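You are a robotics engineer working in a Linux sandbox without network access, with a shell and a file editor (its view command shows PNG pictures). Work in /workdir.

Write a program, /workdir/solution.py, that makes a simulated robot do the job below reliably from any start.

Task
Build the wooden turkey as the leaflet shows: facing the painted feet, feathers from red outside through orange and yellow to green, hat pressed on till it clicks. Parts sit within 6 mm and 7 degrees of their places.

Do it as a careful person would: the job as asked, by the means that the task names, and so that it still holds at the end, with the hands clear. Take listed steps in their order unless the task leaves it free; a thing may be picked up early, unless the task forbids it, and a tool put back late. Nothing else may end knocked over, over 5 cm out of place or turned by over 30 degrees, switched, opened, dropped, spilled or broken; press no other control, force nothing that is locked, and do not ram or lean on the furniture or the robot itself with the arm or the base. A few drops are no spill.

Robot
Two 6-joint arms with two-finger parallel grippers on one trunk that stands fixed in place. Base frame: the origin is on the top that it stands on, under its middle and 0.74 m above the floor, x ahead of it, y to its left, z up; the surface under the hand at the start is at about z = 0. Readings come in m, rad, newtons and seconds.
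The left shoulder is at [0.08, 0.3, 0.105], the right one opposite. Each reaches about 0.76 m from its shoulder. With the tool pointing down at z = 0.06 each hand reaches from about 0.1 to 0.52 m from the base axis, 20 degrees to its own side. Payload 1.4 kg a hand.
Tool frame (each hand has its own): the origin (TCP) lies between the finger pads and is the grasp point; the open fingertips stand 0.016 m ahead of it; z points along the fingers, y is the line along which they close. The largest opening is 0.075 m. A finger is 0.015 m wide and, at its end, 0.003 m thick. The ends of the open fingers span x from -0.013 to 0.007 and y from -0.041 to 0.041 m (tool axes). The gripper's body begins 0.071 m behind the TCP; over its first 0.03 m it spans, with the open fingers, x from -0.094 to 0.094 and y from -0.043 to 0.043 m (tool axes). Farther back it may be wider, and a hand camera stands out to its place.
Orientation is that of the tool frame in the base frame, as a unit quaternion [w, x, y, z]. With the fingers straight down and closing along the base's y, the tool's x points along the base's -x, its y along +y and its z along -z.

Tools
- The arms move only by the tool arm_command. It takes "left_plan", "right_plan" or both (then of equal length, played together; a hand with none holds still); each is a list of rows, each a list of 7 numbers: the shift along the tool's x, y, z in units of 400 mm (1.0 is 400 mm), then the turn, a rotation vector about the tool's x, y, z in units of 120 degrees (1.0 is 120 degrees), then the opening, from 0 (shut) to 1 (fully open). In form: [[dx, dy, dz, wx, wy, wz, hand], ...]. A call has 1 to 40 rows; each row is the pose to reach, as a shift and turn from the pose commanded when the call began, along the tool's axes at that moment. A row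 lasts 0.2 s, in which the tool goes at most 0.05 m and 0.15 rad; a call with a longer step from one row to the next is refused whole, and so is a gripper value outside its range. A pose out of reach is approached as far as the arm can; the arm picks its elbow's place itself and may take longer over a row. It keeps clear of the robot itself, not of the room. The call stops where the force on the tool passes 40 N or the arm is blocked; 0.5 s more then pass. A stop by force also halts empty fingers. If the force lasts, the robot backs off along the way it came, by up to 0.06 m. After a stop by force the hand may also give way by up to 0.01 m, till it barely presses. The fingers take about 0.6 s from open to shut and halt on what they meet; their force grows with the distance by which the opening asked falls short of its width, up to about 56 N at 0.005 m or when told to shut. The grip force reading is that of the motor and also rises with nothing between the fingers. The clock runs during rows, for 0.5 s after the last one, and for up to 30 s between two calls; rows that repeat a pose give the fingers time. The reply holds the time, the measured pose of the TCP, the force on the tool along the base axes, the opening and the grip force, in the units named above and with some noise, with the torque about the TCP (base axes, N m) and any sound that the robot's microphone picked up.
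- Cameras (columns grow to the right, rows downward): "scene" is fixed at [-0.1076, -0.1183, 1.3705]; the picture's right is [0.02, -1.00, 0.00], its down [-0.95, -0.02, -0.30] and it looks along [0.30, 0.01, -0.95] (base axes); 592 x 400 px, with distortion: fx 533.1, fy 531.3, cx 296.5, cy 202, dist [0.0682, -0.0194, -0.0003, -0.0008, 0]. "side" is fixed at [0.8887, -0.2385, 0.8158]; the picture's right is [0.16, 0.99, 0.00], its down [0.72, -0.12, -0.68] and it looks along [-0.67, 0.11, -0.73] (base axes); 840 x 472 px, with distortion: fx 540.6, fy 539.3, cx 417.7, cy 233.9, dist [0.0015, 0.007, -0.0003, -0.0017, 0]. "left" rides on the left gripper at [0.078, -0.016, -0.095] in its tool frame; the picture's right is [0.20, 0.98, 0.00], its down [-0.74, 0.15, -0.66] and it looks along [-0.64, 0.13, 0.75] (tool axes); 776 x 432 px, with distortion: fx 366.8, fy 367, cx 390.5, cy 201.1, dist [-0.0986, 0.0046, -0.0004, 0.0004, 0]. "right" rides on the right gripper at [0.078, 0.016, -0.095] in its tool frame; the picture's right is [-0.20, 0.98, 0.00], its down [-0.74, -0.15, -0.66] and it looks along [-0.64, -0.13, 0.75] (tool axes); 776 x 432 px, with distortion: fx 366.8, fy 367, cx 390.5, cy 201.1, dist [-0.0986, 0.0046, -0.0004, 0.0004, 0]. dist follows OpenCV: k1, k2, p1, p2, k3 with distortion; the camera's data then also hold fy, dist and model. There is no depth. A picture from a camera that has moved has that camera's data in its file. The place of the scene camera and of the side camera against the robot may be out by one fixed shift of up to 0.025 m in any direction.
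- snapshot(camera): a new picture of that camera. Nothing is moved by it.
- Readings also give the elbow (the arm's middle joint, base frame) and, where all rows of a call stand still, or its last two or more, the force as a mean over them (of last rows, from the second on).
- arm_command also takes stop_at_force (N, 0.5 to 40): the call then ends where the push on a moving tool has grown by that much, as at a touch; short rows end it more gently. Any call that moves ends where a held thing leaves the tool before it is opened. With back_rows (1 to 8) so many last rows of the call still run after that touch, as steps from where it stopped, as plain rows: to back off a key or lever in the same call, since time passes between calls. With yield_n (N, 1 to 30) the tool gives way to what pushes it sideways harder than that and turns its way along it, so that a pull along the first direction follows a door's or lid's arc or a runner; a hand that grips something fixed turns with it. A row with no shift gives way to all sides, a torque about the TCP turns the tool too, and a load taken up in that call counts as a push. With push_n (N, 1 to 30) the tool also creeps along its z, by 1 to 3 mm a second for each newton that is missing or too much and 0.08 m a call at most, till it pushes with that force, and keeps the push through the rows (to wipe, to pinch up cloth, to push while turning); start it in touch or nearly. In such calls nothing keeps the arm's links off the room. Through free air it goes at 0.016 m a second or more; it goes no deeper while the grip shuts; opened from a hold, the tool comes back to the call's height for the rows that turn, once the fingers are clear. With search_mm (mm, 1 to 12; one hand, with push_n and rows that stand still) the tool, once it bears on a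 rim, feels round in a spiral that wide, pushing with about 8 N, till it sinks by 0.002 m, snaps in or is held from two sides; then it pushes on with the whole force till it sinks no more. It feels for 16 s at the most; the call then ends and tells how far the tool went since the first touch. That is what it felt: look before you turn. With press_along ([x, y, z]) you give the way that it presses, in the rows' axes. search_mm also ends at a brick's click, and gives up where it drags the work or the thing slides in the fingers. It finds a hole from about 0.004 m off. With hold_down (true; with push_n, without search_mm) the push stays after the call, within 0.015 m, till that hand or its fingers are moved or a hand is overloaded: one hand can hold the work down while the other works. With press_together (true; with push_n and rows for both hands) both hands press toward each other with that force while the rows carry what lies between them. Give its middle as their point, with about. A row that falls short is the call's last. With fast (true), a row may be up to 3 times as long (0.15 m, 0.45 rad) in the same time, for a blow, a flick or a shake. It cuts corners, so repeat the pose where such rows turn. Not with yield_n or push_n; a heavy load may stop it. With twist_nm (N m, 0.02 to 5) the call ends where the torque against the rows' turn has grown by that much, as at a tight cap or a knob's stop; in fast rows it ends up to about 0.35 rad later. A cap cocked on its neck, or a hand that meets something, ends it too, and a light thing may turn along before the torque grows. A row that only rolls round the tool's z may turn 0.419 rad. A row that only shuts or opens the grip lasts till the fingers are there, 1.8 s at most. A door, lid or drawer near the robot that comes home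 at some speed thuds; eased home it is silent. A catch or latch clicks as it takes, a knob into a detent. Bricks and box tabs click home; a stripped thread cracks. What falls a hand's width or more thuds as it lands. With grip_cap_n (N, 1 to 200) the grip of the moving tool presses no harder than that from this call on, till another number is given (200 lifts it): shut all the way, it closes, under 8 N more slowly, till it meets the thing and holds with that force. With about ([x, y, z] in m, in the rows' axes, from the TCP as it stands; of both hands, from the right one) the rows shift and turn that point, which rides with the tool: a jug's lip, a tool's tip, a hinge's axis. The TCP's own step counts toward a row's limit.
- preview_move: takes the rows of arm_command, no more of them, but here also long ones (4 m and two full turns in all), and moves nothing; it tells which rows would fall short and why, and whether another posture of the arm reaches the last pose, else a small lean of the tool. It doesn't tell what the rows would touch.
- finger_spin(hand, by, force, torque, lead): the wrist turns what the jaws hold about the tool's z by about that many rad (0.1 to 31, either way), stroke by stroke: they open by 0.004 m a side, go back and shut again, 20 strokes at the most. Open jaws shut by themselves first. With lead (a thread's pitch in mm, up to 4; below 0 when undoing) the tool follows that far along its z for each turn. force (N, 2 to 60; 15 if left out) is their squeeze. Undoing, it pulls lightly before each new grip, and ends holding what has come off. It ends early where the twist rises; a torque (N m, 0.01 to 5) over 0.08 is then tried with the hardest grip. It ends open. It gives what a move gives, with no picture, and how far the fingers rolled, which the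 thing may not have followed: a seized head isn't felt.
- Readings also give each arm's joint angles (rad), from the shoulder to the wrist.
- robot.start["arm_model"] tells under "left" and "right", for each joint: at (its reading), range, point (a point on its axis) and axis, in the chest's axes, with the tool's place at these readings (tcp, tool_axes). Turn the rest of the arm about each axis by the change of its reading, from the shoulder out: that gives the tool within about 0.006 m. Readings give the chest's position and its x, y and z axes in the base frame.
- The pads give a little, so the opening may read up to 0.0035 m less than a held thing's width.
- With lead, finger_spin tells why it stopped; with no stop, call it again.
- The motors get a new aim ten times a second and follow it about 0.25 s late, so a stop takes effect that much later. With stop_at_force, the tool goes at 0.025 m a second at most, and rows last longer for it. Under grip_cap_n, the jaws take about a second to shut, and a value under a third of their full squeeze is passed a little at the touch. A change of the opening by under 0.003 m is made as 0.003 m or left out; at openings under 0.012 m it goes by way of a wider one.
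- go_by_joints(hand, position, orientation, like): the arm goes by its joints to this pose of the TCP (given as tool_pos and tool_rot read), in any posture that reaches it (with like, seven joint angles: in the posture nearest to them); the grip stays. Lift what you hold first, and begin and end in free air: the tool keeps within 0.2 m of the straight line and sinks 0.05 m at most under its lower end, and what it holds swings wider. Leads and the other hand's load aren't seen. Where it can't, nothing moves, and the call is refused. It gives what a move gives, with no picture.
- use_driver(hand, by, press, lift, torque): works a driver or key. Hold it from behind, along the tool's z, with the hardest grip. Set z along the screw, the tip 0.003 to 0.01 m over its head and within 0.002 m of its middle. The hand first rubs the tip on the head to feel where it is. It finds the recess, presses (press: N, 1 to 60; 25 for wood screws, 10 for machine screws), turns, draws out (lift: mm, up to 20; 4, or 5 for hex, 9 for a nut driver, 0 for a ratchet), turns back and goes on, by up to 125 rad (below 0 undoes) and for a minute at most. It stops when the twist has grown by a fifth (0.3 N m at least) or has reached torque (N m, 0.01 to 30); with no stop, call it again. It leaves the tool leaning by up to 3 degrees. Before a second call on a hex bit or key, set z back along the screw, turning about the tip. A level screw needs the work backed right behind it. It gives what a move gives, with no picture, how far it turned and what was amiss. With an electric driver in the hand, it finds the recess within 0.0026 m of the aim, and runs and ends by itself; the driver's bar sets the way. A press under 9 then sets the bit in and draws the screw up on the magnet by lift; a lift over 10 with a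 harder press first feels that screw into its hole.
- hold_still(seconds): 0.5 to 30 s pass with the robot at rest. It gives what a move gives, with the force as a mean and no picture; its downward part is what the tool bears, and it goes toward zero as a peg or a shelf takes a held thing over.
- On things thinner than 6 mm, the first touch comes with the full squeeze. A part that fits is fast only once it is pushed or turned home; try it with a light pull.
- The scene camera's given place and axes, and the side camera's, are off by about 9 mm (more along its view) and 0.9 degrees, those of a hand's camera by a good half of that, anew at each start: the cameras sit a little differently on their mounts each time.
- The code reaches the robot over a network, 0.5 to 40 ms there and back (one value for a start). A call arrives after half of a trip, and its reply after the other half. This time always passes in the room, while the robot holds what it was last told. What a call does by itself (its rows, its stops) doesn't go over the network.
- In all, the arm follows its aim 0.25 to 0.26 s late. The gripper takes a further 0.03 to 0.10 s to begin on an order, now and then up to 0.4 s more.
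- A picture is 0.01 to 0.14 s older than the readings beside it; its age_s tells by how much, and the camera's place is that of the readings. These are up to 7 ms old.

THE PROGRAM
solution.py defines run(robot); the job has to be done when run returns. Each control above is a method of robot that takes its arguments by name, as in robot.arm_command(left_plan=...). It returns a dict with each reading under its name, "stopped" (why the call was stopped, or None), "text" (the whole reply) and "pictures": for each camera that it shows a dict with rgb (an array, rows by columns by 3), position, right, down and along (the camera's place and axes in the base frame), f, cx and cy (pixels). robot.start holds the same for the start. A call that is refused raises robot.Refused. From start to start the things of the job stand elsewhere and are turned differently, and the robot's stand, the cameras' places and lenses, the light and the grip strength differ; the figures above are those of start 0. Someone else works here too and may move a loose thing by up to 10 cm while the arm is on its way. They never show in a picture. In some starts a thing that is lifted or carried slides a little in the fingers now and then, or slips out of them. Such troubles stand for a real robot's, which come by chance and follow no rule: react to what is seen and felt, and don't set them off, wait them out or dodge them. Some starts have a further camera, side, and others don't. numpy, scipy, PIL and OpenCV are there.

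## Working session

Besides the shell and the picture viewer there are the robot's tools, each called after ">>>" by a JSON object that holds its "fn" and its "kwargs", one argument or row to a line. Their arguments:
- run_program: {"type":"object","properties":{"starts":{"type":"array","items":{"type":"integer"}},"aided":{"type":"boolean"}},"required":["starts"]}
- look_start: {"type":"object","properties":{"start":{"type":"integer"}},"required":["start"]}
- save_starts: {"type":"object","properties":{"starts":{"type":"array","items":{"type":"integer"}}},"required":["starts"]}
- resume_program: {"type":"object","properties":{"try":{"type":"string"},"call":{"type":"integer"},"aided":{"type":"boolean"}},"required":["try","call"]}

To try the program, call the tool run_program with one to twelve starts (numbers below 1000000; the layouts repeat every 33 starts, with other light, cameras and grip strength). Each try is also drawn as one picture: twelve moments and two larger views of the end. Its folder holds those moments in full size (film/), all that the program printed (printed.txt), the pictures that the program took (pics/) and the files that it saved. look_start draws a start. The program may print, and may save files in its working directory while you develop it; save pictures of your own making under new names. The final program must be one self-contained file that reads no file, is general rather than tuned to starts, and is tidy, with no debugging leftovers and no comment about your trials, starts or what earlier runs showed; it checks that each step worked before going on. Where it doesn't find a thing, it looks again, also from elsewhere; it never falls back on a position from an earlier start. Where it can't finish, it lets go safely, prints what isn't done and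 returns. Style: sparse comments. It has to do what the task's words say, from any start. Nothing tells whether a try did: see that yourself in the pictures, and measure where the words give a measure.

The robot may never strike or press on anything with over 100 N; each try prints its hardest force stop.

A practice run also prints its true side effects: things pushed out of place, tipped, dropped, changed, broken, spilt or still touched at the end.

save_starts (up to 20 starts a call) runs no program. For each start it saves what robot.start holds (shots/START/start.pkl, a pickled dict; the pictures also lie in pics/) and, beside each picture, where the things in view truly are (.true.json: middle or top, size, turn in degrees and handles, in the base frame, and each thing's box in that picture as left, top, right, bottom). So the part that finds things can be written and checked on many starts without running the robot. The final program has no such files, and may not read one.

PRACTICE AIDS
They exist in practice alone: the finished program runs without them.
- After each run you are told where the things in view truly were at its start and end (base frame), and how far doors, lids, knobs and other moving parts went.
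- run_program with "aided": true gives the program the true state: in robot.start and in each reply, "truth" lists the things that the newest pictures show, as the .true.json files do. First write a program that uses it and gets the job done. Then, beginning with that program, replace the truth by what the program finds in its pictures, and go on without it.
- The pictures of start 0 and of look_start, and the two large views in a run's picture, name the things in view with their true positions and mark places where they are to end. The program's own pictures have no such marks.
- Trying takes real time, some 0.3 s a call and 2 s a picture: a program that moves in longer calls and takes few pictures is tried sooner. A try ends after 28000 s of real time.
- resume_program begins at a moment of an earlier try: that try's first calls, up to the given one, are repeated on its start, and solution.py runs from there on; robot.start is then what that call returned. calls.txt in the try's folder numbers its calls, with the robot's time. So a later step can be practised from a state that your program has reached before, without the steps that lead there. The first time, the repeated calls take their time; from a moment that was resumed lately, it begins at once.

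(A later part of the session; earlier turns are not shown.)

```bash
cd /workdir; cat src/a_base.py src/b_shapes.py src/c_kit.py
```

```text
import functools
import math

import cv2
import numpy as np
from scipy.spatial.transform import Rotation

X, Y, Z = np.eye(3)
HANDS = ("left", "right")
rad = math.radians


# ---------------------------------------------------------------- rigid motions

def unit(v):
    v = np.asarray(v, float)
    return v / (np.linalg.norm(v, axis=-1, keepdims=True) + 1e-12)


def rot(w):
    return cv2.Rodrigues(np.asarray(w, float))[0]


def rotvec(R):
    return Rotation.from_matrix(R).as_rotvec()


def pose(p=(0, 0, 0), R=None):
    T = np.eye(4)
    T[:3, 3] = p
    if R is not None:
        T[:3, :3] = R
    return T


def turn(axis, angle):
    return pose(R=rot(np.asarray(axis) * angle))


def inv(T):
    out = np.zeros_like(T)
    Rt = np.swapaxes(T[..., :3, :3], -1, -2)
    out[..., :3, :3] = Rt
    out[..., :3, 3] = -(Rt @ T[..., :3, 3:])[..., 0]
    out[..., 3, 3] = 1
    return out


def apply(T, p):
    return np.asarray(p) @ T[:3, :3].T + T[:3, 3]


def step(v):
    """Pose from a shift and a rotation vector."""
    return pose(v[:3], rot(v[3:]))


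def unstep(T):
    return np.concatenate([T[:3, 3], rotvec(T[:3, :3])])


def gap(A, B):
    """Distance and angle between two poses."""
    c = (np.trace(A[:3, :3].T @ B[:3, :3]) - 1) / 2
    return float(np.linalg.norm(A[:3, 3] - B[:3, 3])), math.acos(min(1.0, max(-1.0, c)))


def blend(A, B, s):
    d = rotvec(A[:3, :3].T @ B[:3, :3])
    return pose(A[:3, 3] + s * (B[:3, 3] - A[:3, 3]), A[:3, :3] @ rot(d * s))


def shifted(T, d):
    out = T.copy()
    out[..., :3, 3] += d
    return out


def frame(p, z, y):
    """Pose at p with the given z axis and its y axis as near to y as can be."""
    z = unit(z)
    x = unit(np.cross(y, z))
    return pose(p, np.column_stack([x, np.cross(z, x), z]))


def skew(v):
    S = np.zeros(v.shape[:-1] + (3, 3))
    S[..., 0, 1], S[..., 0, 2], S[..., 1, 2] = -v[..., 2], v[..., 1], -v[..., 0]
    return S - np.swapaxes(S, -1, -2)


def adjoint(T):
    """Turns a step in the axes of T into a step in the axes that T is given in."""
    A = np.zeros((6, 6))
    A[:3, :3] = A[3:, 3:] = T[:3, :3]
    A[:3, 3:] = skew(T[:3, 3]) @ T[:3, :3]
    return A


def root(S):
    sizes, axes = np.linalg.eigh(S)
    return axes * np.sqrt(np.maximum(sizes, 1e-14))


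def spread(mm, degrees):
    """Covariance of a step, from its deviations along and about the three axes."""
    return np.diag(np.concatenate([np.ones(3) * mm / 1000, np.radians(np.ones(3) * degrees)]) ** 2)


# ---------------------------------------------------------------- arm kinematics

FOOT = {"left": np.array([0.06, 0.3, 0.105]), "right": np.array([0.06, -0.3, 0.105])}
LINKS = np.array([[0, 0, 0], [0.02, 0, 0], [0, 0, 0.264], [-0.06, 0, 0.245], [0, 0, 0.074], [0, 0, 0]])
AXES = (2, 1, 1, 1, 0, 2)
TCP = np.array([0.044, 0, 0.1663])
FOREARM = math.hypot(0.06, 0.245)
CRANK = math.atan2(0.06, 0.245)
Q_LOW = np.array([-2.55, -1.535, 0.035, -1.535, -1.535, -2.059])
Q_HIGH = np.array([2.55, 2.059, 3.054, 1.535, 1.535, 2.059])
Q_SIGN = {"left": np.array([-1, 1, 1, 1, -1, -1]), "right": np.ones(6)}
Q_ZERO = np.array([0, 0, 0, 0, math.pi / 2, 0])
CAMERA_AT = {"left": np.array([0.078, -0.016, -0.095]), "right": np.array([0.078, 0.016, -0.095])}
MASSES = ((1, (0, 0, 0.13), 1.3), (2, (-0.055, 0, 0.125), 0.9), (3, (-0.04, 0, 0.06), 0.45),
          (4, (0, 0, 0.03), 0.38), (5, (0.005, 0, 0.09), 0.6))
OPENING = 0.075


def other_hand(hand):
    return HANDS[hand == "left"]


def joints_of(hand, reading):
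    return (np.delete(np.asarray(reading, float), 2) - Q_ZERO) * Q_SIGN[hand]


def link_frames(hand, q):
    """Frames of the six links and the tool, for joint angles of shape (..., 6)."""
    q = np.asarray(q, float)
    out = np.zeros(q.shape[:-1] + (7, 4, 4))
    T = np.broadcast_to(pose(FOOT[hand]), q.shape[:-1] + (4, 4))
    for i, a in enumerate(AXES):
        L = np.zeros(q.shape[:-1] + (4, 4))
        b, c = (a + 1) % 3, (a + 2) % 3
        co, si = np.cos(q[..., i]), np.sin(q[..., i])
        L[..., a, a] = L[..., 3, 3] = 1
        L[..., b, b] = L[..., c, c] = co
        L[..., c, b], L[..., b, c] = si, -si
        L[..., :3, 3] = LINKS[i]
        T = T @ L
        out[..., i, :, :] = T
    out[..., 6, :, :] = T @ pose(TCP)
    return out


def forward(hand, q):
    return link_frames(hand, q)[..., 6, :, :]


def inverse(hand, T):
    """Joint angles for tool poses (..., 4, 4), and their room to the joints' ends (below 0: out of reach)."""
    R = T[..., :3, :3]
    w = T[..., :3, 3] - R @ TCP - FOOT[hand]
    q0 = np.arctan2(w[..., 1], w[..., 0])
    c, s = np.cos(q0), np.sin(q0)
    zr, zn = R[..., 0, 2] * c + R[..., 1, 2] * s, -R[..., 0, 2] * s + R[..., 1, 2] * c
    pitch = np.arctan2(zr, R[..., 2, 2])
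    pitch = np.where(pitch < -1.0, pitch + 2 * math.pi, pitch)
    q4 = -np.arcsin(np.clip(zn, -1, 1))
    across = np.stack([np.cos(pitch) * c, np.cos(pitch) * s, -np.sin(pitch)], -1)
    q5 = np.arctan2(-(R[..., :, 1] * across).sum(-1), (R[..., :, 0] * across).sum(-1))
    r = np.hypot(w[..., 0], w[..., 1]) - LINKS[1, 0] - LINKS[4, 2] * np.sin(pitch)
    h = w[..., 2] - LINKS[4, 2] * np.cos(pitch)
    upper = LINKS[2, 2]
    ce = (r * r + h * h - upper ** 2 - FOREARM ** 2) / (2 * upper * FOREARM)
    bend = np.arccos(np.clip(ce, -1, 1))
    q1 = np.arctan2(r, h) - np.arctan2(FOREARM * np.sin(bend), upper + FOREARM * np.cos(bend))
    q2 = bend + CRANK
    q = np.stack([q0, q1, q2, pitch - q1 - q2, q4, q5], -1)
    room = np.minimum(q - Q_LOW, Q_HIGH - q).min(-1)
    room = np.minimum(room, np.where(ce > 1, 1 - ce - 0.2, 0.5 * (bend - 0.4)))
    return q, np.minimum(room, 4 * (np.hypot(w[..., 0], w[..., 1]) - 0.04))


def joint_twists(frames):
    """The step of the tool, in base axes, per radian of each joint (6 x 6)."""
    axes = frames[range(6), :3, AXES]
    return np.hstack([np.cross(frames[:6, :3, 3], axes), axes]).T


def gravity_torques(frames, load=0.0):
    twists, torques = joint_twists(frames), np.zeros(6)
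    for link, point, mass in MASSES + ((6, (0, 0, 0), load),):
        force = -9.81 * mass * Z
        wrench = np.concatenate([force, np.cross(apply(frames[link], point), force)])
        torques[:link + 1] += (wrench @ twists)[:link + 1]
    return torques
from a_base import *
from scipy.spatial import ConvexHull

# ---------------------------------------------------------------- shapes

PAINTS = ("grey", "black", "stand", "pine", "body", "head", "wing", "red", "orange", "yellow", "green", "paper")
SHARP, SMOOTH, MARK = range(3)


class Solid:
    """A convex piece of a thing."""

    def __init__(self, points, paint):
        self.hull = hull = ConvexHull(points)
        self.corners = hull.points[hull.vertices]
        _, first, self.faces = np.unique(hull.equations.round(5) + 0.0, axis=0, return_index=True, return_inverse=True)
        self.normals, self.offsets = hull.equations[first, :3], hull.equations[first, 3]
        self.paint = PAINTS.index(paint)
        self.middle = (self.corners.min(0) + self.corners.max(0)) / 2
        self.half = self.corners.max(0) - self.middle
        self.radius = np.linalg.norm(self.corners - self.middle, axis=1).max()

    def edges(self):
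        for i, (simplex, others) in enumerate(zip(self.hull.simplices, self.hull.neighbors)):
            for k, j in enumerate(others):
                if j > i and self.faces[i] != self.faces[j]:
                    yield *self.hull.points[np.delete(simplex, k)], self.faces[i], self.faces[j]

    def across(self, face, a, b):
        """The way from the edge a-b over the given face to its far side."""
        on = self.corners[np.abs(self.corners @ self.normals[face] + self.offsets[face]) < 2e-5]
        side = np.cross(self.normals[face], unit(b - a))
        reach = (on - a) @ side
        return side * reach[np.abs(reach).argmax()]

    def skin(self, spacing):
        """Points about so far apart on the surface, corners and edges first."""
        triangles = self.hull.points[self.hull.simplices]
        count = int(4 * self.radius / spacing) + 2
        a, b = (g.ravel() for g in np.meshgrid(*[np.linspace(0, 1, count)] * 2))
        mix = np.column_stack([a, b, 1 - a - b])[a + b < 1.0001]
        rims = [np.linspace(p, q, count) for p, q, f, g in self.edges() if self.normals[f] @ self.normals[g] < 0.8]
        pool, chosen = np.concatenate([self.corners, *rims, (mix @ triangles).reshape(-1, 3)]), []
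        while len(pool):
            chosen.append(pool[0])
            near = spacing * (0.4 if len(chosen) < min(len(self.corners), 10) else 0.9)
            pool = pool[((pool - pool[0]) ** 2).sum(1) > near ** 2]
        return np.array(chosen)

    def distance(self, points, cap):
        """At most the points' distances from the solid (below 0 inside); rough beyond cap."""
        out = np.abs(points - self.middle) - self.half
        out = np.sqrt((np.maximum(out, 0) ** 2).sum(-1))
        near = out < cap
        planes = (points[near] @ self.normals.T + self.offsets).max(-1)
        out[near] = np.where(planes < 0, planes, np.maximum(planes, out[near]))
        return out


class Shape:
    """Convex solids (given in mm), with sample points on the edges that a camera can see."""

    def __init__(self):
        self.solids, self.rows, self.bare = [], [], []

    def edge(self, a, b, n1, n2, w1, w2, kind, paint, tone=0):
        count = max(1, round(np.linalg.norm(b - a) / 0.001))
        points = a + (np.arange(count)[:, None] + 0.5) / count * (b - a)
        rest = np.concatenate([(b - a) / count, n1, n2, w1, w2, [kind, paint, tone, len(self.solids) - 1]])
        self.rows.append(np.hstack([points, np.tile(rest, (count, 1))]))

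    def add(self, points, paint="black", seen=True):
        solid = Solid(np.asarray(points, float) / 1000, paint)
        self.solids.append(solid)
        for a, b, f1, f2 in solid.edges() if seen else ():
            n1, n2 = solid.normals[f1], solid.normals[f2]
            self.edge(a, b, n1, n2, solid.across(f1, a, b), solid.across(f2, a, b),
                      SHARP if n1 @ n2 < 0.5 else SMOOTH, solid.paint)
        return self

    def mark(self, T, outline, tone, width=None):
        """A darker (tone -1) or lighter (+1) patch in the x-y plane of T."""
        points = apply(T, np.column_stack([np.asarray(outline) / 1000, np.zeros(len(outline))]))
        for a, b in zip(points, np.roll(points, -1, 0)):
            side = np.cross(T[:3, 2], unit(b - a))
            reach = (points - a) @ side
            reach = reach[np.abs(reach).argmax()]
            inward = side * (reach if width is None else math.copysign(width / 1000, reach))
            self.edge(a, b, T[:3, 2], T[:3, 2], inward, inward, MARK, self.solids[0].paint, tone)
        return self

    def done(self, spacing=None):
        rows = np.concatenate([np.zeros((0, 22))] + self.rows)
        for i, solid in enumerate(self.solids):
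            buried = (solid.distance(rows[:, :3], 0.01) < 2e-4) & (rows[:, 21] != i) & (rows[:, 18] != MARK)
            for n in (rows[:, 6:9], rows[:, 9:12]) if buried.any() else ():
                keep = ~(buried & (solid.distance(rows[:, :3] + n * 3e-4, 0.01) < 1e-4))
                rows[~keep, 18] = -1
        rows = rows[rows[:, 18] >= 0]
        self.points, self.tangent, self.n1, self.n2, self.w1, self.w2 = np.split(rows[:, :18], 6, axis=1)
        self.kind, self.paint, self.tone = rows[:, 18:21].astype(int).T
        self.rank = np.arange(len(rows)) * 0.6180339887 % 1
        self.corners = np.concatenate([s.corners for s in self.solids])
        self.middle = (self.corners.min(0) + self.corners.max(0)) / 2
        self.half = self.corners.max(0) - self.middle
        self.radius = np.linalg.norm(self.corners - self.middle, axis=1).max()
        if spacing:
            self.probes = np.concatenate([s.skin(spacing / 1000) for s in self.solids])
        self.rows = None
        return self

    def distance(self, points, cap=0.05):
        return np.minimum.reduce([s.distance(points, cap) for s in self.solids])


def lump(*solids, spacing=None, paint="black"):
    """A shape that hides and blocks, but is not looked for."""
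    shape = Shape()
    for points in solids:
        shape.add(points, paint, seen=False)
    return shape.done(spacing)


def box(x, y, z):
    return [(a, b, c) for a in x for b in y for c in z]


def plate(outline, thickness):
    return [(x, y, z) for x, z in outline for y in (-thickness / 2, thickness / 2)]


def mirrored(half):
    return list(half) + [(-x, z) for x, z in half[::-1] if x]


def arc(radius, height, start, end, count):
    return [(radius * math.sin(a), height + radius * math.cos(a)) for a in np.radians(np.linspace(start, end, count))]


def drum(*rings, count=32, x=0):
    turns = np.linspace(0, 2 * math.pi, count, endpoint=False)
    return [(x + r * math.cos(a), r * math.sin(a), z) for r, z in rings for a in turns]


def tenon(width, depth, length, chamfer=1.5):
    w, d = width / 2, depth / 2
    return box((-w, w), (-d, d), (0, chamfer - length)) + box((chamfer - w, w - chamfer), (chamfer - d, d - chamfer), [-length])


def oblong(width, depth):
    return mirrored([(width / 2, -depth / 2), (width / 2, depth / 2)])


def stroke(a, b, width):
    a, b = np.array(a, float), np.array(b, float)
    n = unit([a[1] - b[1], b[0] - a[0]]) * width / 2
    return [a + n, b + n, b - n, a - n]


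def at(x, y, z, lean=0):
    """A frame at a place in mm, leaning by so many degrees toward +x."""
    return pose(np.array([x, y, z]) / 1000, rot(Y * rad(lean)))


def face(y):
    """The frame of a plate's face: its x and y are the plate's x and z."""
    return pose([0, y / 1000, 0], np.column_stack([X, Z, Y * np.sign(y)]))
from b_shapes import *

# ---------------------------------------------------------------- the robot's shapes

def finger_pieces(side):
    """One finger from its tip to its root, with its gripping face in the plane y = 0."""
    stations = [(15.4, 5.8, -7.3, 2.6, 2.6, 0.3), (-3, 6.8, -21.5, 5.0, 4.5, 0.4), (-14, 7.3, -31, 6.7, 6, 0.6),
                (-43, 7.7, -62, 18.5, 14, 2.5), (-55, 7.5, -95, 24.3, 20, 4), (-67, 7.5, -97, 24.5, 20, 4.5)]
    rings = [[(p, side * t, z), (p, side * c, z), (p - 2 * c - 0.5, 0, z), (m, 0, z), (m, side * u, z)]
             for z, p, m, t, u, c in stations]
    return rings[0] + rings[1] + rings[2], rings[2] + rings[3], rings[3] + rings[4] + rings[5]


@functools.cache
def both_fingers(width):
    shape = Shape()
    for side in SIDES:
        for points in finger_pieces(side):
            shape.add(np.array(points) + Y * side * width * 500)
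    shape.done()
    shape.rank[(shape.points[:, 2] < -0.0645) | (shape.points[:, 0] < -0.04)] = 1e9
    return shape


SIDES = (-1, 1)
FINGERS = {side: [lump(points, spacing=s) for points, s in zip(finger_pieces(side), (4, 7, 11))] for side in SIDES}
PALM = lump(box((-95, 6), (-48, 48), (-91, -67)), drum((31, -91), (31, -195), count=10, x=-44), spacing=13)
CAMERA = {hand: lump(box((-14, 14), (-14, 14), (-20, 10)) + CAMERA_AT[hand] * 1000,
                     box((-20, -14), (-9, 9), (-132, -108)) + (box((-6, 6), (-7, 7), (-18, -4)) + CAMERA_AT[hand] * 1000).tolist(),
                     spacing=10) for hand in HANDS}
LINK_SHAPES = {1: lump(box((-32, 32), (-42, 42), (20, 296)), spacing=28, paint="grey"),
               2: lump(box((-92, -28), (-36, 36), (0, 275)), box((-80, 30), (-42, 42), (-32, 30)), spacing=25, paint="grey"),
               3: lump(box((-98, 32), (-42, 42), (-30, 106)), spacing=18)}
FOOT_SHAPE = lump(box((-40, 52), (-45, 45), (-105, 32)), box((-40, 40), (-102, 102), (-105, -85)))
POLE = lump(drum((55, 0), (55, 90), count=12), box((-30, 30), (-28, 28), (0, 100)) + box((-130, -70), (-28, 28), [720]))


def hand_shapes(hand, tool, width):
    """The gripper's shapes with their poses, the two fingertips first."""
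    fingers = {side: tool @ pose([0, side * width / 2, 0]) for side in SIDES}
    return [(FINGERS[side][i], fingers[side]) for i in range(3) for side in SIDES] + [(PALM, tool), (CAMERA[hand], tool)]


def arm_shapes(hand, frames, width):
    return hand_shapes(hand, frames[..., 6, :, :], width) + [(s, frames[..., i, :, :]) for i, s in LINK_SHAPES.items()]


# ---------------------------------------------------------------- the kit (mm; a part's origin is the root of its tenon)

HALF_TURN = turn(Z, math.pi)
TAIL_SLOT, BODY_SLOT = at(0, 45, 26), at(0, -15, 26)
NECK_SOCKET, HAT_SEAT = at(0, 0, 92), at(0, 0, 70.4)
WING_SOCKETS = [at(0, 0, 42, 55) @ at(0, 0, 50), at(0, 0, 42, -55) @ at(0, 0, 50) @ HALF_TURN]
FAN_SOCKETS = {k: at(0, 0, 35, 16 * k) @ at(0, 0, 65) for k in range(-3, 4)}
FEATHERS = ("red", "orange", "yellow", "green")


def stand_shape():
    s = Shape().add(box((-100, 100), (-80, 80), (0, 26)), "stand")
    s.mark(TAIL_SLOT, oblong(81.2, 17.1), -1).mark(BODY_SLOT, oblong(41.1, 25), -1)
    for x in (-20.8, 20.8):
        for a, b in (((0, -38), (0, -48)), ((0, -56), (0, -73)), ((4.1, -55.5), (13.6, -68.2)), ((-4.1, -55.5), (-13.6, -68.2))):
            s.mark(at(x, 0, 26), stroke(a, b, 2), 1)
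    return s.done()


def rack_shape():
    return Shape().add(box((-115, 115), (-100, 100), (0, 26)), "pine").mark(at(0, 0, 26), oblong(41.3, 25.3), -1).done()


def tail_shape():
    s = Shape().add(plate([(64.9, 0), (-64.9, 0)] + arc(64.9, 35, -90, 90, 41), 23.9), "pine").add(tenon(80, 16, 14), "pine")
    for socket in FAN_SOCKETS.values():
        s.mark(socket, oblong(10.1, 7), -1)
    return s.done(7)


def body_shape():
    foot = math.degrees(math.acos(-42 / 49.9))
    s = Shape().add(plate(arc(49.9, 42, -foot, foot, 61), 35.8), "body").add(tenon(40, 24, 14), "body")
    for socket in WING_SOCKETS + [NECK_SOCKET]:
        s.mark(socket, oblong(10.1, 7), -1)
    return s.done(7)


def head_shape():
    top = math.degrees(math.acos(18.4 / 21))
    s = Shape().add(plate(arc(21, 52, top, 360 - top, 31), 15.8), "head").add(plate(mirrored([(7.9, 0), (10.6, 35)]), 15.8), "head")
    s.add(tenon(9, 6, 20.4), "head").add(drum((4, 70.4), (4, 79.5), count=16), "head", seen=False)
    s.add(box((-5, 5), [-7.9], (42, 52)) + [(0, -18, 47)], "yellow", seen=False)
    s.add(box((-3, 3), (-7.9, -9.5), (24, 42)), "red", seen=False)
    for x in (-7.5, 7.5):
        s.mark(face(-7.9), np.array(arc(4.7, 57, 0, 330, 12)) + [x, 0], 1, 2.5)
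    return s.done(4)


def wing_shape():
    outline = [(-5.2, 0), (-9.7, 4.7), (-12.8, 8.6), (-11.9, 22.8), (0, 31.8), (20.2, 32.4), (45.8, 24.1), (61.3, 12.4),
               (51.1, 4.8), (30.1, 0)]
    s = Shape().add(plate(outline, 6), "wing").add(tenon(9, 6, 20.7), "wing")
    for y in (-3, 3):
        for low, high, tip in ((22.9, 25.8, (50, 15.9)), (14.8, 17.7, (55.5, 12.3)), (6.9, 9.7, (60, 8.7))):
            s.mark(face(y), [(3.9, low), (3.9, high), tip], -1, 2)
    return s.done(4)


def feather_shape(paint):
    vane = mirrored([(3.7, 0), (13, 56), (16.3, 82), (16.3, 96.4), (13.2, 110.5), (7.2, 121), (0, 126)])
    s = Shape().add(plate(vane, 5.9), paint).add(tenon(9, 5.9, 16), paint)
    for y in (-2.95, 2.95):
        s.mark(face(y), stroke((0, 15.8), (0, 86.7), 1.9), 1).mark(face(y), mirrored([(0, 86.7), (5, 99.4), (0, 115)]), 1, 4)
    return s.done(5)


def leaflet_shape():
    s = Shape().add([(x, y + d, z) for x in (-210, 210) for y, z in ((-88, 1), (40, 265)) for d in (0, 1.5)], "paper")
    return s.add(box((-190, 190), (-80, 97), [0]) + box((-190, 190), (40, 44), [245]), "grey", seen=False).done()


class Grasp:
    """A pose of the tool on a part, with the part's width there and a cost for how poorly it holds."""

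    def __init__(self, T, width, cost):
        self.pose, self.width, self.cost = T, width, cost


def pinches(closing, width, spots, angles, both=False):
    """Grasps that close along one of the part's axes and come in at these angles about it. spots: x, z and a cost."""
    straight = Y if closing is Z else -Z
    return [Grasp(frame([x / 1000, 0, z / 1000], rot(closing * a) @ straight, closing * way), width / 1000, cost)
            for x, z, cost in spots for a in np.radians(angles) for way in ((1, -1) if both else (1,))]


def rim_pinches(width, radius, height, depths, angles):
    return [g for a in angles for depth, cost in depths for g in pinches(
        Y, width, [((radius - depth) * math.sin(rad(a)), height + (radius - depth) * math.cos(rad(a)), cost)], [a])]


def lying(shape, R):
    """The shape's pose on a level top when it is turned by R, its middle over the origin."""
    middle = R @ shape.middle
    return pose([-middle[0], -middle[1], -(shape.corners @ R.T)[:, 2].min()], R)


class Kind:
    """What is known beforehand of one sort of thing."""

    def __init__(self, shape, tenon=0, mass=0.01, grasps=(), turns=1, tilts=(0,), wobble=0.3):
        self.shape, self.tenon, self.mass, self.wobble = shape, tenon / 1000, mass, wobble
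        self.paint = shape.solids[0].paint
        self.turns = [turn(Z, 2 * math.pi * k / turns) for k in range(turns)]
        self.rests = [lying(shape, rot(X * rad(t)) if np.isscalar(t) else rot(np.radians(t))) for t in tilts]
        self.grasps = [g for g in grasps if self.fits(g)]

    def fits(self, grasp):
        shapes = hand_shapes("left", grasp.pose, grasp.width + 0.002)[:7]
        return min(self.shape.distance(apply(T, s.probes)).min() - (0.004 if s is PALM else 0) for s, T in shapes) > 0


def around(limit, size=15):
    return np.arange(-limit, limit + 1, size)


def feather_kind(paint):
    grasps = pinches(Y, 6, [(0, 114, 0.3), (0, 98, 0.15), (0, 82, 0.05), (0, 66, 0), (0, 42, 0.15)], around(135))
    grasps += pinches(X, 32.6, [(0, 89, 0.3)], around(135)) + pinches(X, 22.5, [(0, 42, 0.5)], around(135))
    return Kind(feather_shape(paint), 16, 0.01, grasps, 2, (90,), 1.5)


KINDS = {
    "stand": Kind(stand_shape()),
    "rack": Kind(rack_shape(), turns=2),
    "quiver": Kind(Shape().add(box((-105, 105), (-65, 65), (0, 22)), "pine").done(), turns=2),
    "leaflet": Kind(leaflet_shape()),
    "tail": Kind(tail_shape(), 14, 0.17, rim_pinches(24, 65, 35, [(58, 0.2), (42, 0), (26, 0.05), (10, 0.3)], around(90)), 2, (0, 90)),
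    "body": Kind(body_shape(), 14, 0.17, rim_pinches(36, 50, 42, [(56, 0.2), (40, 0), (24, 0.05), (10, 0.3)], around(105))
                 + pinches(X, 40, [(0, -8.5, 1.0)], [-120, -105, -90, 90, 105, 120]), 2, (0, 90), 1.0),
    "wing": Kind(wing_shape(), 20.7, 0.01, pinches(Y, 6, [(-3, 19, 0.1), (4, 21, 0), (18, 20, 0.2), (33, 17, 0.5), (48, 14, 0.7)], around(165), both=True)
                 + pinches(Z, 32.4, [(15, 16.2, 0.6)], [-30, 0, 30, 150, 180, 210], both=True), 1, (90, -90), 1.0),
    "head": Kind(head_shape(), 20.4, 0.02, pinches(X, 42, [(0, 52, 0.1)], around(135), both=True)
                 + pinches(X, 19.5, [(0, 14, 0.2)], around(135), both=True)
                 + pinches(Y, 16, [(0, 69, 0.4), (13, 54, 0.4), (-13, 54, 0.4), (0, 10, 0.3)], around(135), both=True),
                 1, (77.5, -90), 8.0),
    "hat": Kind(Shape().add(drum((22, 0), (22, 3))).add(drum((14.6, 3), (12, 29.7))).done(4), 9, 0.01,
                pinches(Y, 27.5, [(0, 21, 0)], around(90, 7.5)), 24),
    **{paint: feather_kind(paint) for paint in FEATHERS}}

# Where the holders keep parts.
HOLDS = {
    "rack": [("tail", at(-40, 75, 26)), ("wing", at(30, -75, 26)), ("wing", at(-30, -75, 26) @ HALF_TURN),
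             ("body", at(0, 0, 26)), ("head", at(85, 75, 26)), ("head", at(85, 75, 26) @ HALF_TURN)],
    "quiver": [("feather", at(x, y, 21)) for y, xs in ((-45, (-54, 0, 54)), (45, (-81, -27, 27, 81))) for x in xs]}
```

```bash
cd /workdir; cat src/d_vision.py
```

```text
from c_kit import *

# ---------------------------------------------------------------- pictures

# Per paint, against the table's grey: log(R/G) and log(G/B), the direction in which they vary, their spread
# along and across it, log brightness and its spread.
COLOURS = np.array([
    [0.00, 0.00, 60, 0.05, 0.03, -0.15, 0.40],
    [-0.04, -0.06, 55, 0.06, 0.035, -0.90, 0.28],
    [0.21, 0.11, 42, 0.07, 0.03, -0.50, 0.35],
    [0.15, 0.30, 62, 0.06, 0.03, -0.05, 0.38],
    [0.30, 0.24, 60, 0.09, 0.035, -0.55, 0.38],
    [0.32, 0.36, 68, 0.09, 0.035, -0.20, 0.38],
    [0.04, 0.09, 62, 0.07, 0.03, 0.10, 0.38],
    [0.82, 0.08, 8, 0.22, 0.09, -0.70, 0.45],
    [0.55, 0.64, 60, 0.15, 0.06, -0.45, 0.42],
    [0.19, 0.90, 85, 0.21, 0.06, -0.35, 0.42],
    [-0.20, 0.42, 115, 0.14, 0.10, -0.55, 0.42],
    [0.00, -0.02, 60, 0.05, 0.03, 0.35, 0.22]])
LIGHT = len(PAINTS)


def colour_table():
    u, v, light = np.meshgrid(np.linspace(-0.8, 1.8, 105), np.linspace(-0.6, 2.0, 105), np.linspace(-2, 1, 16), indexing="ij")
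    odds = []
    for cu, cv, direction, along, across, level, shading in COLOURS:
        d = math.cos(rad(direction)), math.sin(rad(direction))
        a, b = (u - cu) * d[0] + (v - cv) * d[1], (v - cv) * d[0] - (u - cu) * d[1]
        odds.append((1 + ((a / along) ** 2 + (b / across) ** 2 + ((light - level) / shading) ** 2) / 6) ** -4.5)
    odds = np.array(odds).reshape(len(COLOURS), -1)
    return (odds / (0.35 * odds.sum(0) + 0.65 * odds.max(0) + 0.002)).astype(np.float32)


COLOUR_TABLE = colour_table()


class View:
    """One picture, with its lens and maps of how well each pixel fits each paint."""

    def __init__(self, name, picture, balance):
        self.name = name
        self.rgb = picture["rgb"].astype(np.float32)
        self.height, self.width = self.rgb.shape[:2]
        self.f = np.array([picture["f"], picture.get("fy", picture["f"])])
        self.centre = np.array([picture["cx"], picture["cy"]])
        self.dist = np.asarray(picture.get("dist", np.zeros(5)), float)
        axes = np.column_stack([picture["right"], picture["down"], picture["along"]])
        self.given = pose(picture["position"], Rotation.from_matrix(axes).as_matrix())
        log = np.log(cv2.GaussianBlur(self.rgb, (0, 0), 0.7) + 10)
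        u, v, light = log[..., 0] - log[..., 1], log[..., 1] - log[..., 2], log.mean(-1)
        plain = ((np.hypot(u - 0.05, v - 0.05) < 0.17) & (light > 4.3))[::4, ::4]
        if plain.sum() > 200:
            balance += plain.mean() * np.array([np.median(m[::4, ::4][plain]) for m in (u, v, light)] + [1])
        u0, v0, light0 = balance[:3] / balance[3]
        cells = [np.clip(np.rint((m - low) / size), 0, top).astype(np.int32)
                 for m, low, size, top in ((u, u0 - 0.8, 0.025, 104), (v, v0 - 0.6, 0.025, 104), (light, light0 - 2, 0.2, 15))]
        self.cell = (cells[0] * 105 + cells[1]) * 16 + cells[2]
        self.light = light
        self.cache = {}

    def layer(self, index, blur=0):
        if (index, blur) not in self.cache:
            if blur:
                self.cache[index, blur] = cv2.GaussianBlur(self.layer(index), (0, 0), blur)
            else:
                self.cache[index, blur] = self.light * 2.5 if index == LIGHT else COLOUR_TABLE[index][self.cell]
        return self.cache[index, blur]

    def bend(self, xy):
        k1, k2, p1, p2, k3 = self.dist
        x, y = xy[..., 0], xy[..., 1]
        r2 = np.minimum(x * x + y * y, 2.5)
        g = 1 + r2 * (k1 + r2 * (k2 + r2 * k3))
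        return np.stack([x * g + 2 * p1 * x * y + p2 * (r2 + 2 * x * x), y * g + 2 * p2 * x * y + p1 * (r2 + 2 * y * y)], -1)

    def pixel(self, points):
        return self.bend(points[..., :2] / np.maximum(points[..., 2:], 1e-3)) * self.f + self.centre

    def ray(self, pixels):
        goal = (np.asarray(pixels, float) - self.centre) / self.f
        xy = goal.copy()
        for _ in range(14):
            xy += goal - self.bend(xy)
        return np.concatenate([xy, np.ones(xy.shape[:-1] + (1,))], -1)

    def inside(self, pixels, border=3):
        return ((pixels >= border) & (pixels <= [self.width - 1 - border, self.height - 1 - border])).all(-1)

    @staticmethod
    def read(image, pixels):
        flat = pixels.reshape(len(pixels), -1, 2).astype(np.float32)
        out = cv2.remap(image, flat, None, cv2.INTER_LINEAR, borderMode=cv2.BORDER_REPLICATE)
        return out.reshape(pixels.shape[:-1] + image.shape[2:])


def cast(rays, scene):
    """For rays from the camera (z = 1): depth and paint of the first solid hit. scene lists (shape, pose in the camera)."""
    depth, paint = np.full(len(rays), np.inf), np.full(len(rays), -1)
    dirs = unit(rays)
    for shape, T in scene:
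        for solid in shape.solids:
            c = T[:3, :3] @ solid.middle + T[:3, 3]
            near = np.flatnonzero(c @ c - np.maximum(dirs @ c, 0) ** 2 < solid.radius ** 2)
            if not len(near):
                continue
            normals = solid.normals @ T[:3, :3].T
            slope = rays[near] @ normals.T
            t = (normals @ T[:3, 3] - solid.offsets) / np.where(np.abs(slope) < 1e-9, 1e-9, slope)
            enter = np.where(slope < 0, t, -np.inf).max(1)
            hit = (enter < np.where(slope >= 0, t, np.inf).min(1)) & (enter > 0) & (enter < depth[near])
            depth[near[hit]], paint[near[hit]] = enter[hit], solid.paint
    return depth, paint


class Outline:
    """The edge samples of one shape that a view should show."""

    def __init__(self, view, shape, T, others):
        self.view, self.made = view, T
        eye = inv(T)[:3, 3]
        sight = unit(eye - shape.points)
        front1, front2 = (shape.n1 * sight).sum(1), (shape.n2 * sight).sum(1)
        rim = (front1 > 0) != (front2 > 0)
        P = apply(T, shape.points)
        px = view.pixel(P)
        along = view.pixel(P + shape.tangent @ T[:3, :3].T) - px
        keep = rim | ((front1 > 0) & (shape.kind == SHARP)) | ((front1 > 0.2) & (shape.kind == MARK))
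        keep &= (P[:, 2] > 0.02) & view.inside(px)
        length = np.linalg.norm(along, axis=1)
        keep &= shape.rank * np.clip(length[keep].sum() / 250, 2.0, 5.0) < length
        i = np.flatnonzero(keep)
        if not len(i):
            self.index, self.weight = i, np.zeros(0)
            return
        P, px, rim, kind = P[i], px[i], rim[i], shape.kind[i]
        normal = unit(along[i][:, ::-1] * [1, -1])
        w1, w2 = (((view.pixel(P + w[i] @ T[:3, :3].T) - px) * normal).sum(1) for w in (shape.w1, shape.w2))
        normal *= np.where(np.where(front1[i] > front2[i], w1, w2) > 0, -1, 1)[:, None]
        wide = np.minimum(np.abs(w1), np.abs(w2))
        keep = rim | (wide > np.where(kind == MARK, 2.0, 3.5))
        slack = 0.0015 + 4 * P[:, 2] / view.f[0]
        depth, behind = cast(np.concatenate([view.ray(px + 2.5 * normal), P / P[:, 2:]]), others + [(shape, T)])
        (outer, own), inner = depth.reshape(2, -1), cast(view.ray(px - 2.5 * normal), others)[0]
        keep &= (own > P[:, 2] - 0.0006) & (outer > P[:, 2] - 2 * slack) & (inner > P[:, 2] - 3 * slack)
        same = behind[:len(i)] == shape.paint[i]
        keep &= ~(same & (kind != MARK) & (np.abs(outer - P[:, 2]) < slack) & (rim | (wide < 5)))
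        i = i[keep]
        self.index, self.points, self.tangent = i, shape.points[i], unit(shape.tangent[i])
        self.normal, self.marks = normal[keep], kind[keep] == MARK
        self.vague = (kind != MARK)[keep] & (same | ~rim)[keep]
        self.layer = np.where(self.vague | self.marks, LIGHT, shape.paint[i])
        self.sign = np.where(self.marks, shape.tone[i], 1)
        self.weight = np.where(self.vague, 0.3, 1.0)

    def __len__(self):
        return len(self.index)

    def pixels(self, T):
        return self.view.pixel(apply(T, self.points))

    def contrast(self, pixels, reach, blur=0, rows=slice(None)):
        """How much each sample's two sides differ as they should, for pixels of shape (samples, ..., 2)."""
        out = np.zeros(pixels.shape[:-1], np.float32)
        layers, lift = self.layer[rows], (-1,) + (1,) * (pixels.ndim - 2)
        offset = (self.normal[rows] * reach).reshape(lift + (2,))
        for layer in np.unique(layers):
            k = layers == layer
            image = self.view.layer(layer, blur)
            out[k] = self.view.read(image, pixels[k] - offset[k]) - self.view.read(image, pixels[k] + offset[k])
        out = np.where(self.vague[rows].reshape(lift), np.abs(out), out * self.sign[rows].reshape(lift))
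        return np.clip(out, -0.5, 1) * self.view.inside(pixels, 1)

    def measure(self, T, blur):
        """Find each sample's edge along its normal. Keeps the rays of what was found, and a weight for each."""
        view = self.view
        reach = int(2 * blur + 3)
        steps = np.arange(-reach, reach + 0.1, 0.5)
        px = self.pixels(T)
        line = px[:, None] + steps[:, None] * self.normal[:, None]
        side = (self.normal[:, ::-1] * [1, -1])[:, None]
        rgb = sum(view.read(view.rgb, line + s * side) for s in (-2, -1, 0, 1, 2)) / 5
        rgb = cv2.blur(rgb, (2, 1), anchor=(0, 0))
        slope = rgb[:, 2:-1] - rgb[:, :-3]
        mean = cv2.blur(rgb, (13, 1))[:, 1:-2]
        shade = (slope * unit(mean)).sum(-1)
        strength = np.sqrt(np.maximum(3 * (slope ** 2).sum(-1) - 2.5 * shade ** 2, 0))
        steps, line = steps[1:-2] + 0.25, line[:, 1:-2] + 0.25 * self.normal[:, None]
        peak = np.zeros(strength.shape, bool)
        peak[:, 1:-1] = (strength[:, 1:-1] >= strength[:, :-2]) & (strength[:, 1:-1] > strength[:, 2:])
        crisp = np.minimum(strength / (0.1 * mean.mean(-1) + 3), 1.5)
        contrast = self.contrast(line, 1.8)
        quality = peak * crisp * np.clip(0.25 + 1.5 * contrast, 0, 1)
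        best = np.clip((quality * np.exp(-0.5 * (steps / blur) ** 2)).argmax(1), 1, len(steps) - 2)
        k = np.arange(len(best))
        a, b, c = (strength[k, best + d] for d in (-1, 0, 1))
        shift = steps[best] + 0.5 * np.clip((a - c) / (2 * (a - 2 * b + c) - 1e-6), -0.5, 0.5)
        self.found = view.ray(px + shift[:, None] * self.normal)
        self.quality = np.clip((quality[k, best] - 0.1) * 2, 0, 1) * view.inside(px)
        self.painted = contrast[k, best] > 0.05

    def residuals(self, T):
        """Distances in pixels from the found edges, and their derivatives by a step of T in the shape's own axes."""
        P, R = apply(T, self.points), T[:3, :3]
        plane = np.cross(P, self.tangent @ R.T)
        plane /= np.linalg.norm(plane[:, :2], axis=1, keepdims=True) + 1e-12
        plane *= np.sign((plane[:, :2] * self.normal).sum(1))[:, None] * self.view.f[0]
        pull = plane @ R / P[:, 2:]
        return (plane * self.found).sum(1), np.hstack([pull, np.cross(self.points, pull)])

    def normal_equations(self, T, blur):
        """Information and pull for a step of T; a swelling of the whole outline is allowed for."""
        r, J = self.residuals(T)
        w = self.quality * self.weight / (1 + (r / (0.6 * blur)) ** 2) ** 2
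        w *= 1 / 0.5 ** 2 / (1 + w.sum() / 50)
        J = np.column_stack([J, ~self.vague])
        H, b = J.T @ (J * w[:, None]), J.T @ (w * r)
        share = H[:6, 6] / (H[6, 6] + 1 / 0.25 ** 2)
        return H[:6, :6] - np.outer(share, H[6, :6]), b[:6] - share * b[6]

    def motion(self, T):
        """Derivatives of the samples' pixels by a step of T, shape (samples, 2, 6)."""
        base = self.pixels(T)
        return np.stack([(self.pixels(T @ step(d)) - base) / 1e-5 for d in np.eye(6) * 1e-5], -1)

    def support(self, T):
        """The shares of the samples that lie on an edge, and on one with the right paint."""
        self.measure(T, 1.2)
        self.hits = (np.abs(self.residuals(T)[0]) < 1.2) & (self.quality > 0.2)
        return [float(hits @ self.weight / self.weight.sum()) for hits in (self.hits, self.hits & self.painted)]


def search(outline, T, modes, rng):
    """The normal vector z for which the outline at T @ step(modes @ z) fits the picture best, and how far it may stray in pixels."""
    rows = np.flatnonzero(rng.random(len(outline)) < 220 / len(outline))
    base, flow = outline.pixels(T)[rows], outline.motion(T)[rows] @ modes
    across = (flow * outline.normal[rows][:, :, None]).sum(1)
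    _, sizes, axes = np.linalg.svd(across / math.sqrt(len(rows)), full_matrices=False)
    count = int((sizes > 0.6).sum())
    if count == 0:
        return np.zeros(6), sizes[0]
    sizes, axes = sizes[:count], axes[:count]
    flow = (flow @ axes.T).astype(np.float32)
    weight = outline.weight[rows] / outline.weight[rows].sum()
    crowd = rng.normal(size=(600 if sizes[0] > 3 else 200, count)) * 1.3
    crowd[0] = 0
    for reach in (12, 8, 5, 3.5, 2.5, 1.8, 1.8):
        if reach > max(2.0, sizes[0]):
            continue
        pixels = base[:, None] + np.swapaxes(flow @ crowd.T.astype(np.float32), 1, 2)
        score = weight @ outline.contrast(pixels, reach, round(reach / 2) if reach > 2 else 0, rows) - 0.005 * (crowd ** 2).sum(1)
        best, size = crowd[np.argsort(-score)[:24]], len(crowd) * 2 // 3 if len(crowd) > 450 else len(crowd) - 24
        jitter = np.minimum(0.6 * reach / sizes, 0.7) * rng.uniform(0.2, 1.2, (size, 1))
        crowd = np.concatenate([best, best[rng.integers(0, 24, size) ** 2 // 24] + rng.normal(size=(size, count)) * jitter])
    return crowd[0] @ axes, sizes[0]


class Fit:
    """Where a shape shows in a view, near the pose T (in the camera) with covariance S."""

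    def __init__(self, view, shape, T, S, others, rng):
        self.support = self.painted = self.size = self.stray = 0.0
        modes, guess = root(S), T
        outline = Outline(view, shape, T, others)
        if outline.weight.sum() < 10:
            return
        z, self.stray = search(outline, T, modes, rng)
        for blur in (2.0, 1.3, 1.0):
            T = guess @ step(modes @ z)
            if np.abs(outline.pixels(T) - outline.pixels(outline.made)).max() > 2.5:
                outline = Outline(view, shape, T, others)
                if outline.weight.sum() < 10:
                    return
            outline.measure(T, blur)
            for _ in range(3):
                self.information, pull = outline.normal_equations(guess @ step(modes @ z), blur)
                z = z + np.linalg.solve(np.eye(6) + modes.T @ self.information @ modes, modes.T @ pull - z)
        self.pose = guess @ step(modes @ z)
        self.pull = outline.normal_equations(self.pose, 1.0)[1]
        self.outline, self.surprise = outline, float(z @ z)
        self.size, (self.support, self.painted) = outline.weight.sum(), outline.support(self.pose)

    def good(self, least=0.58):
        stray = min(self.stray, 20)
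        return (self.support > max(least, 0.55 + 0.01 * stray) and self.painted > 0.25 + 0.015 * stray
                and self.support * self.size > 10 + 2.5 * stray)
```

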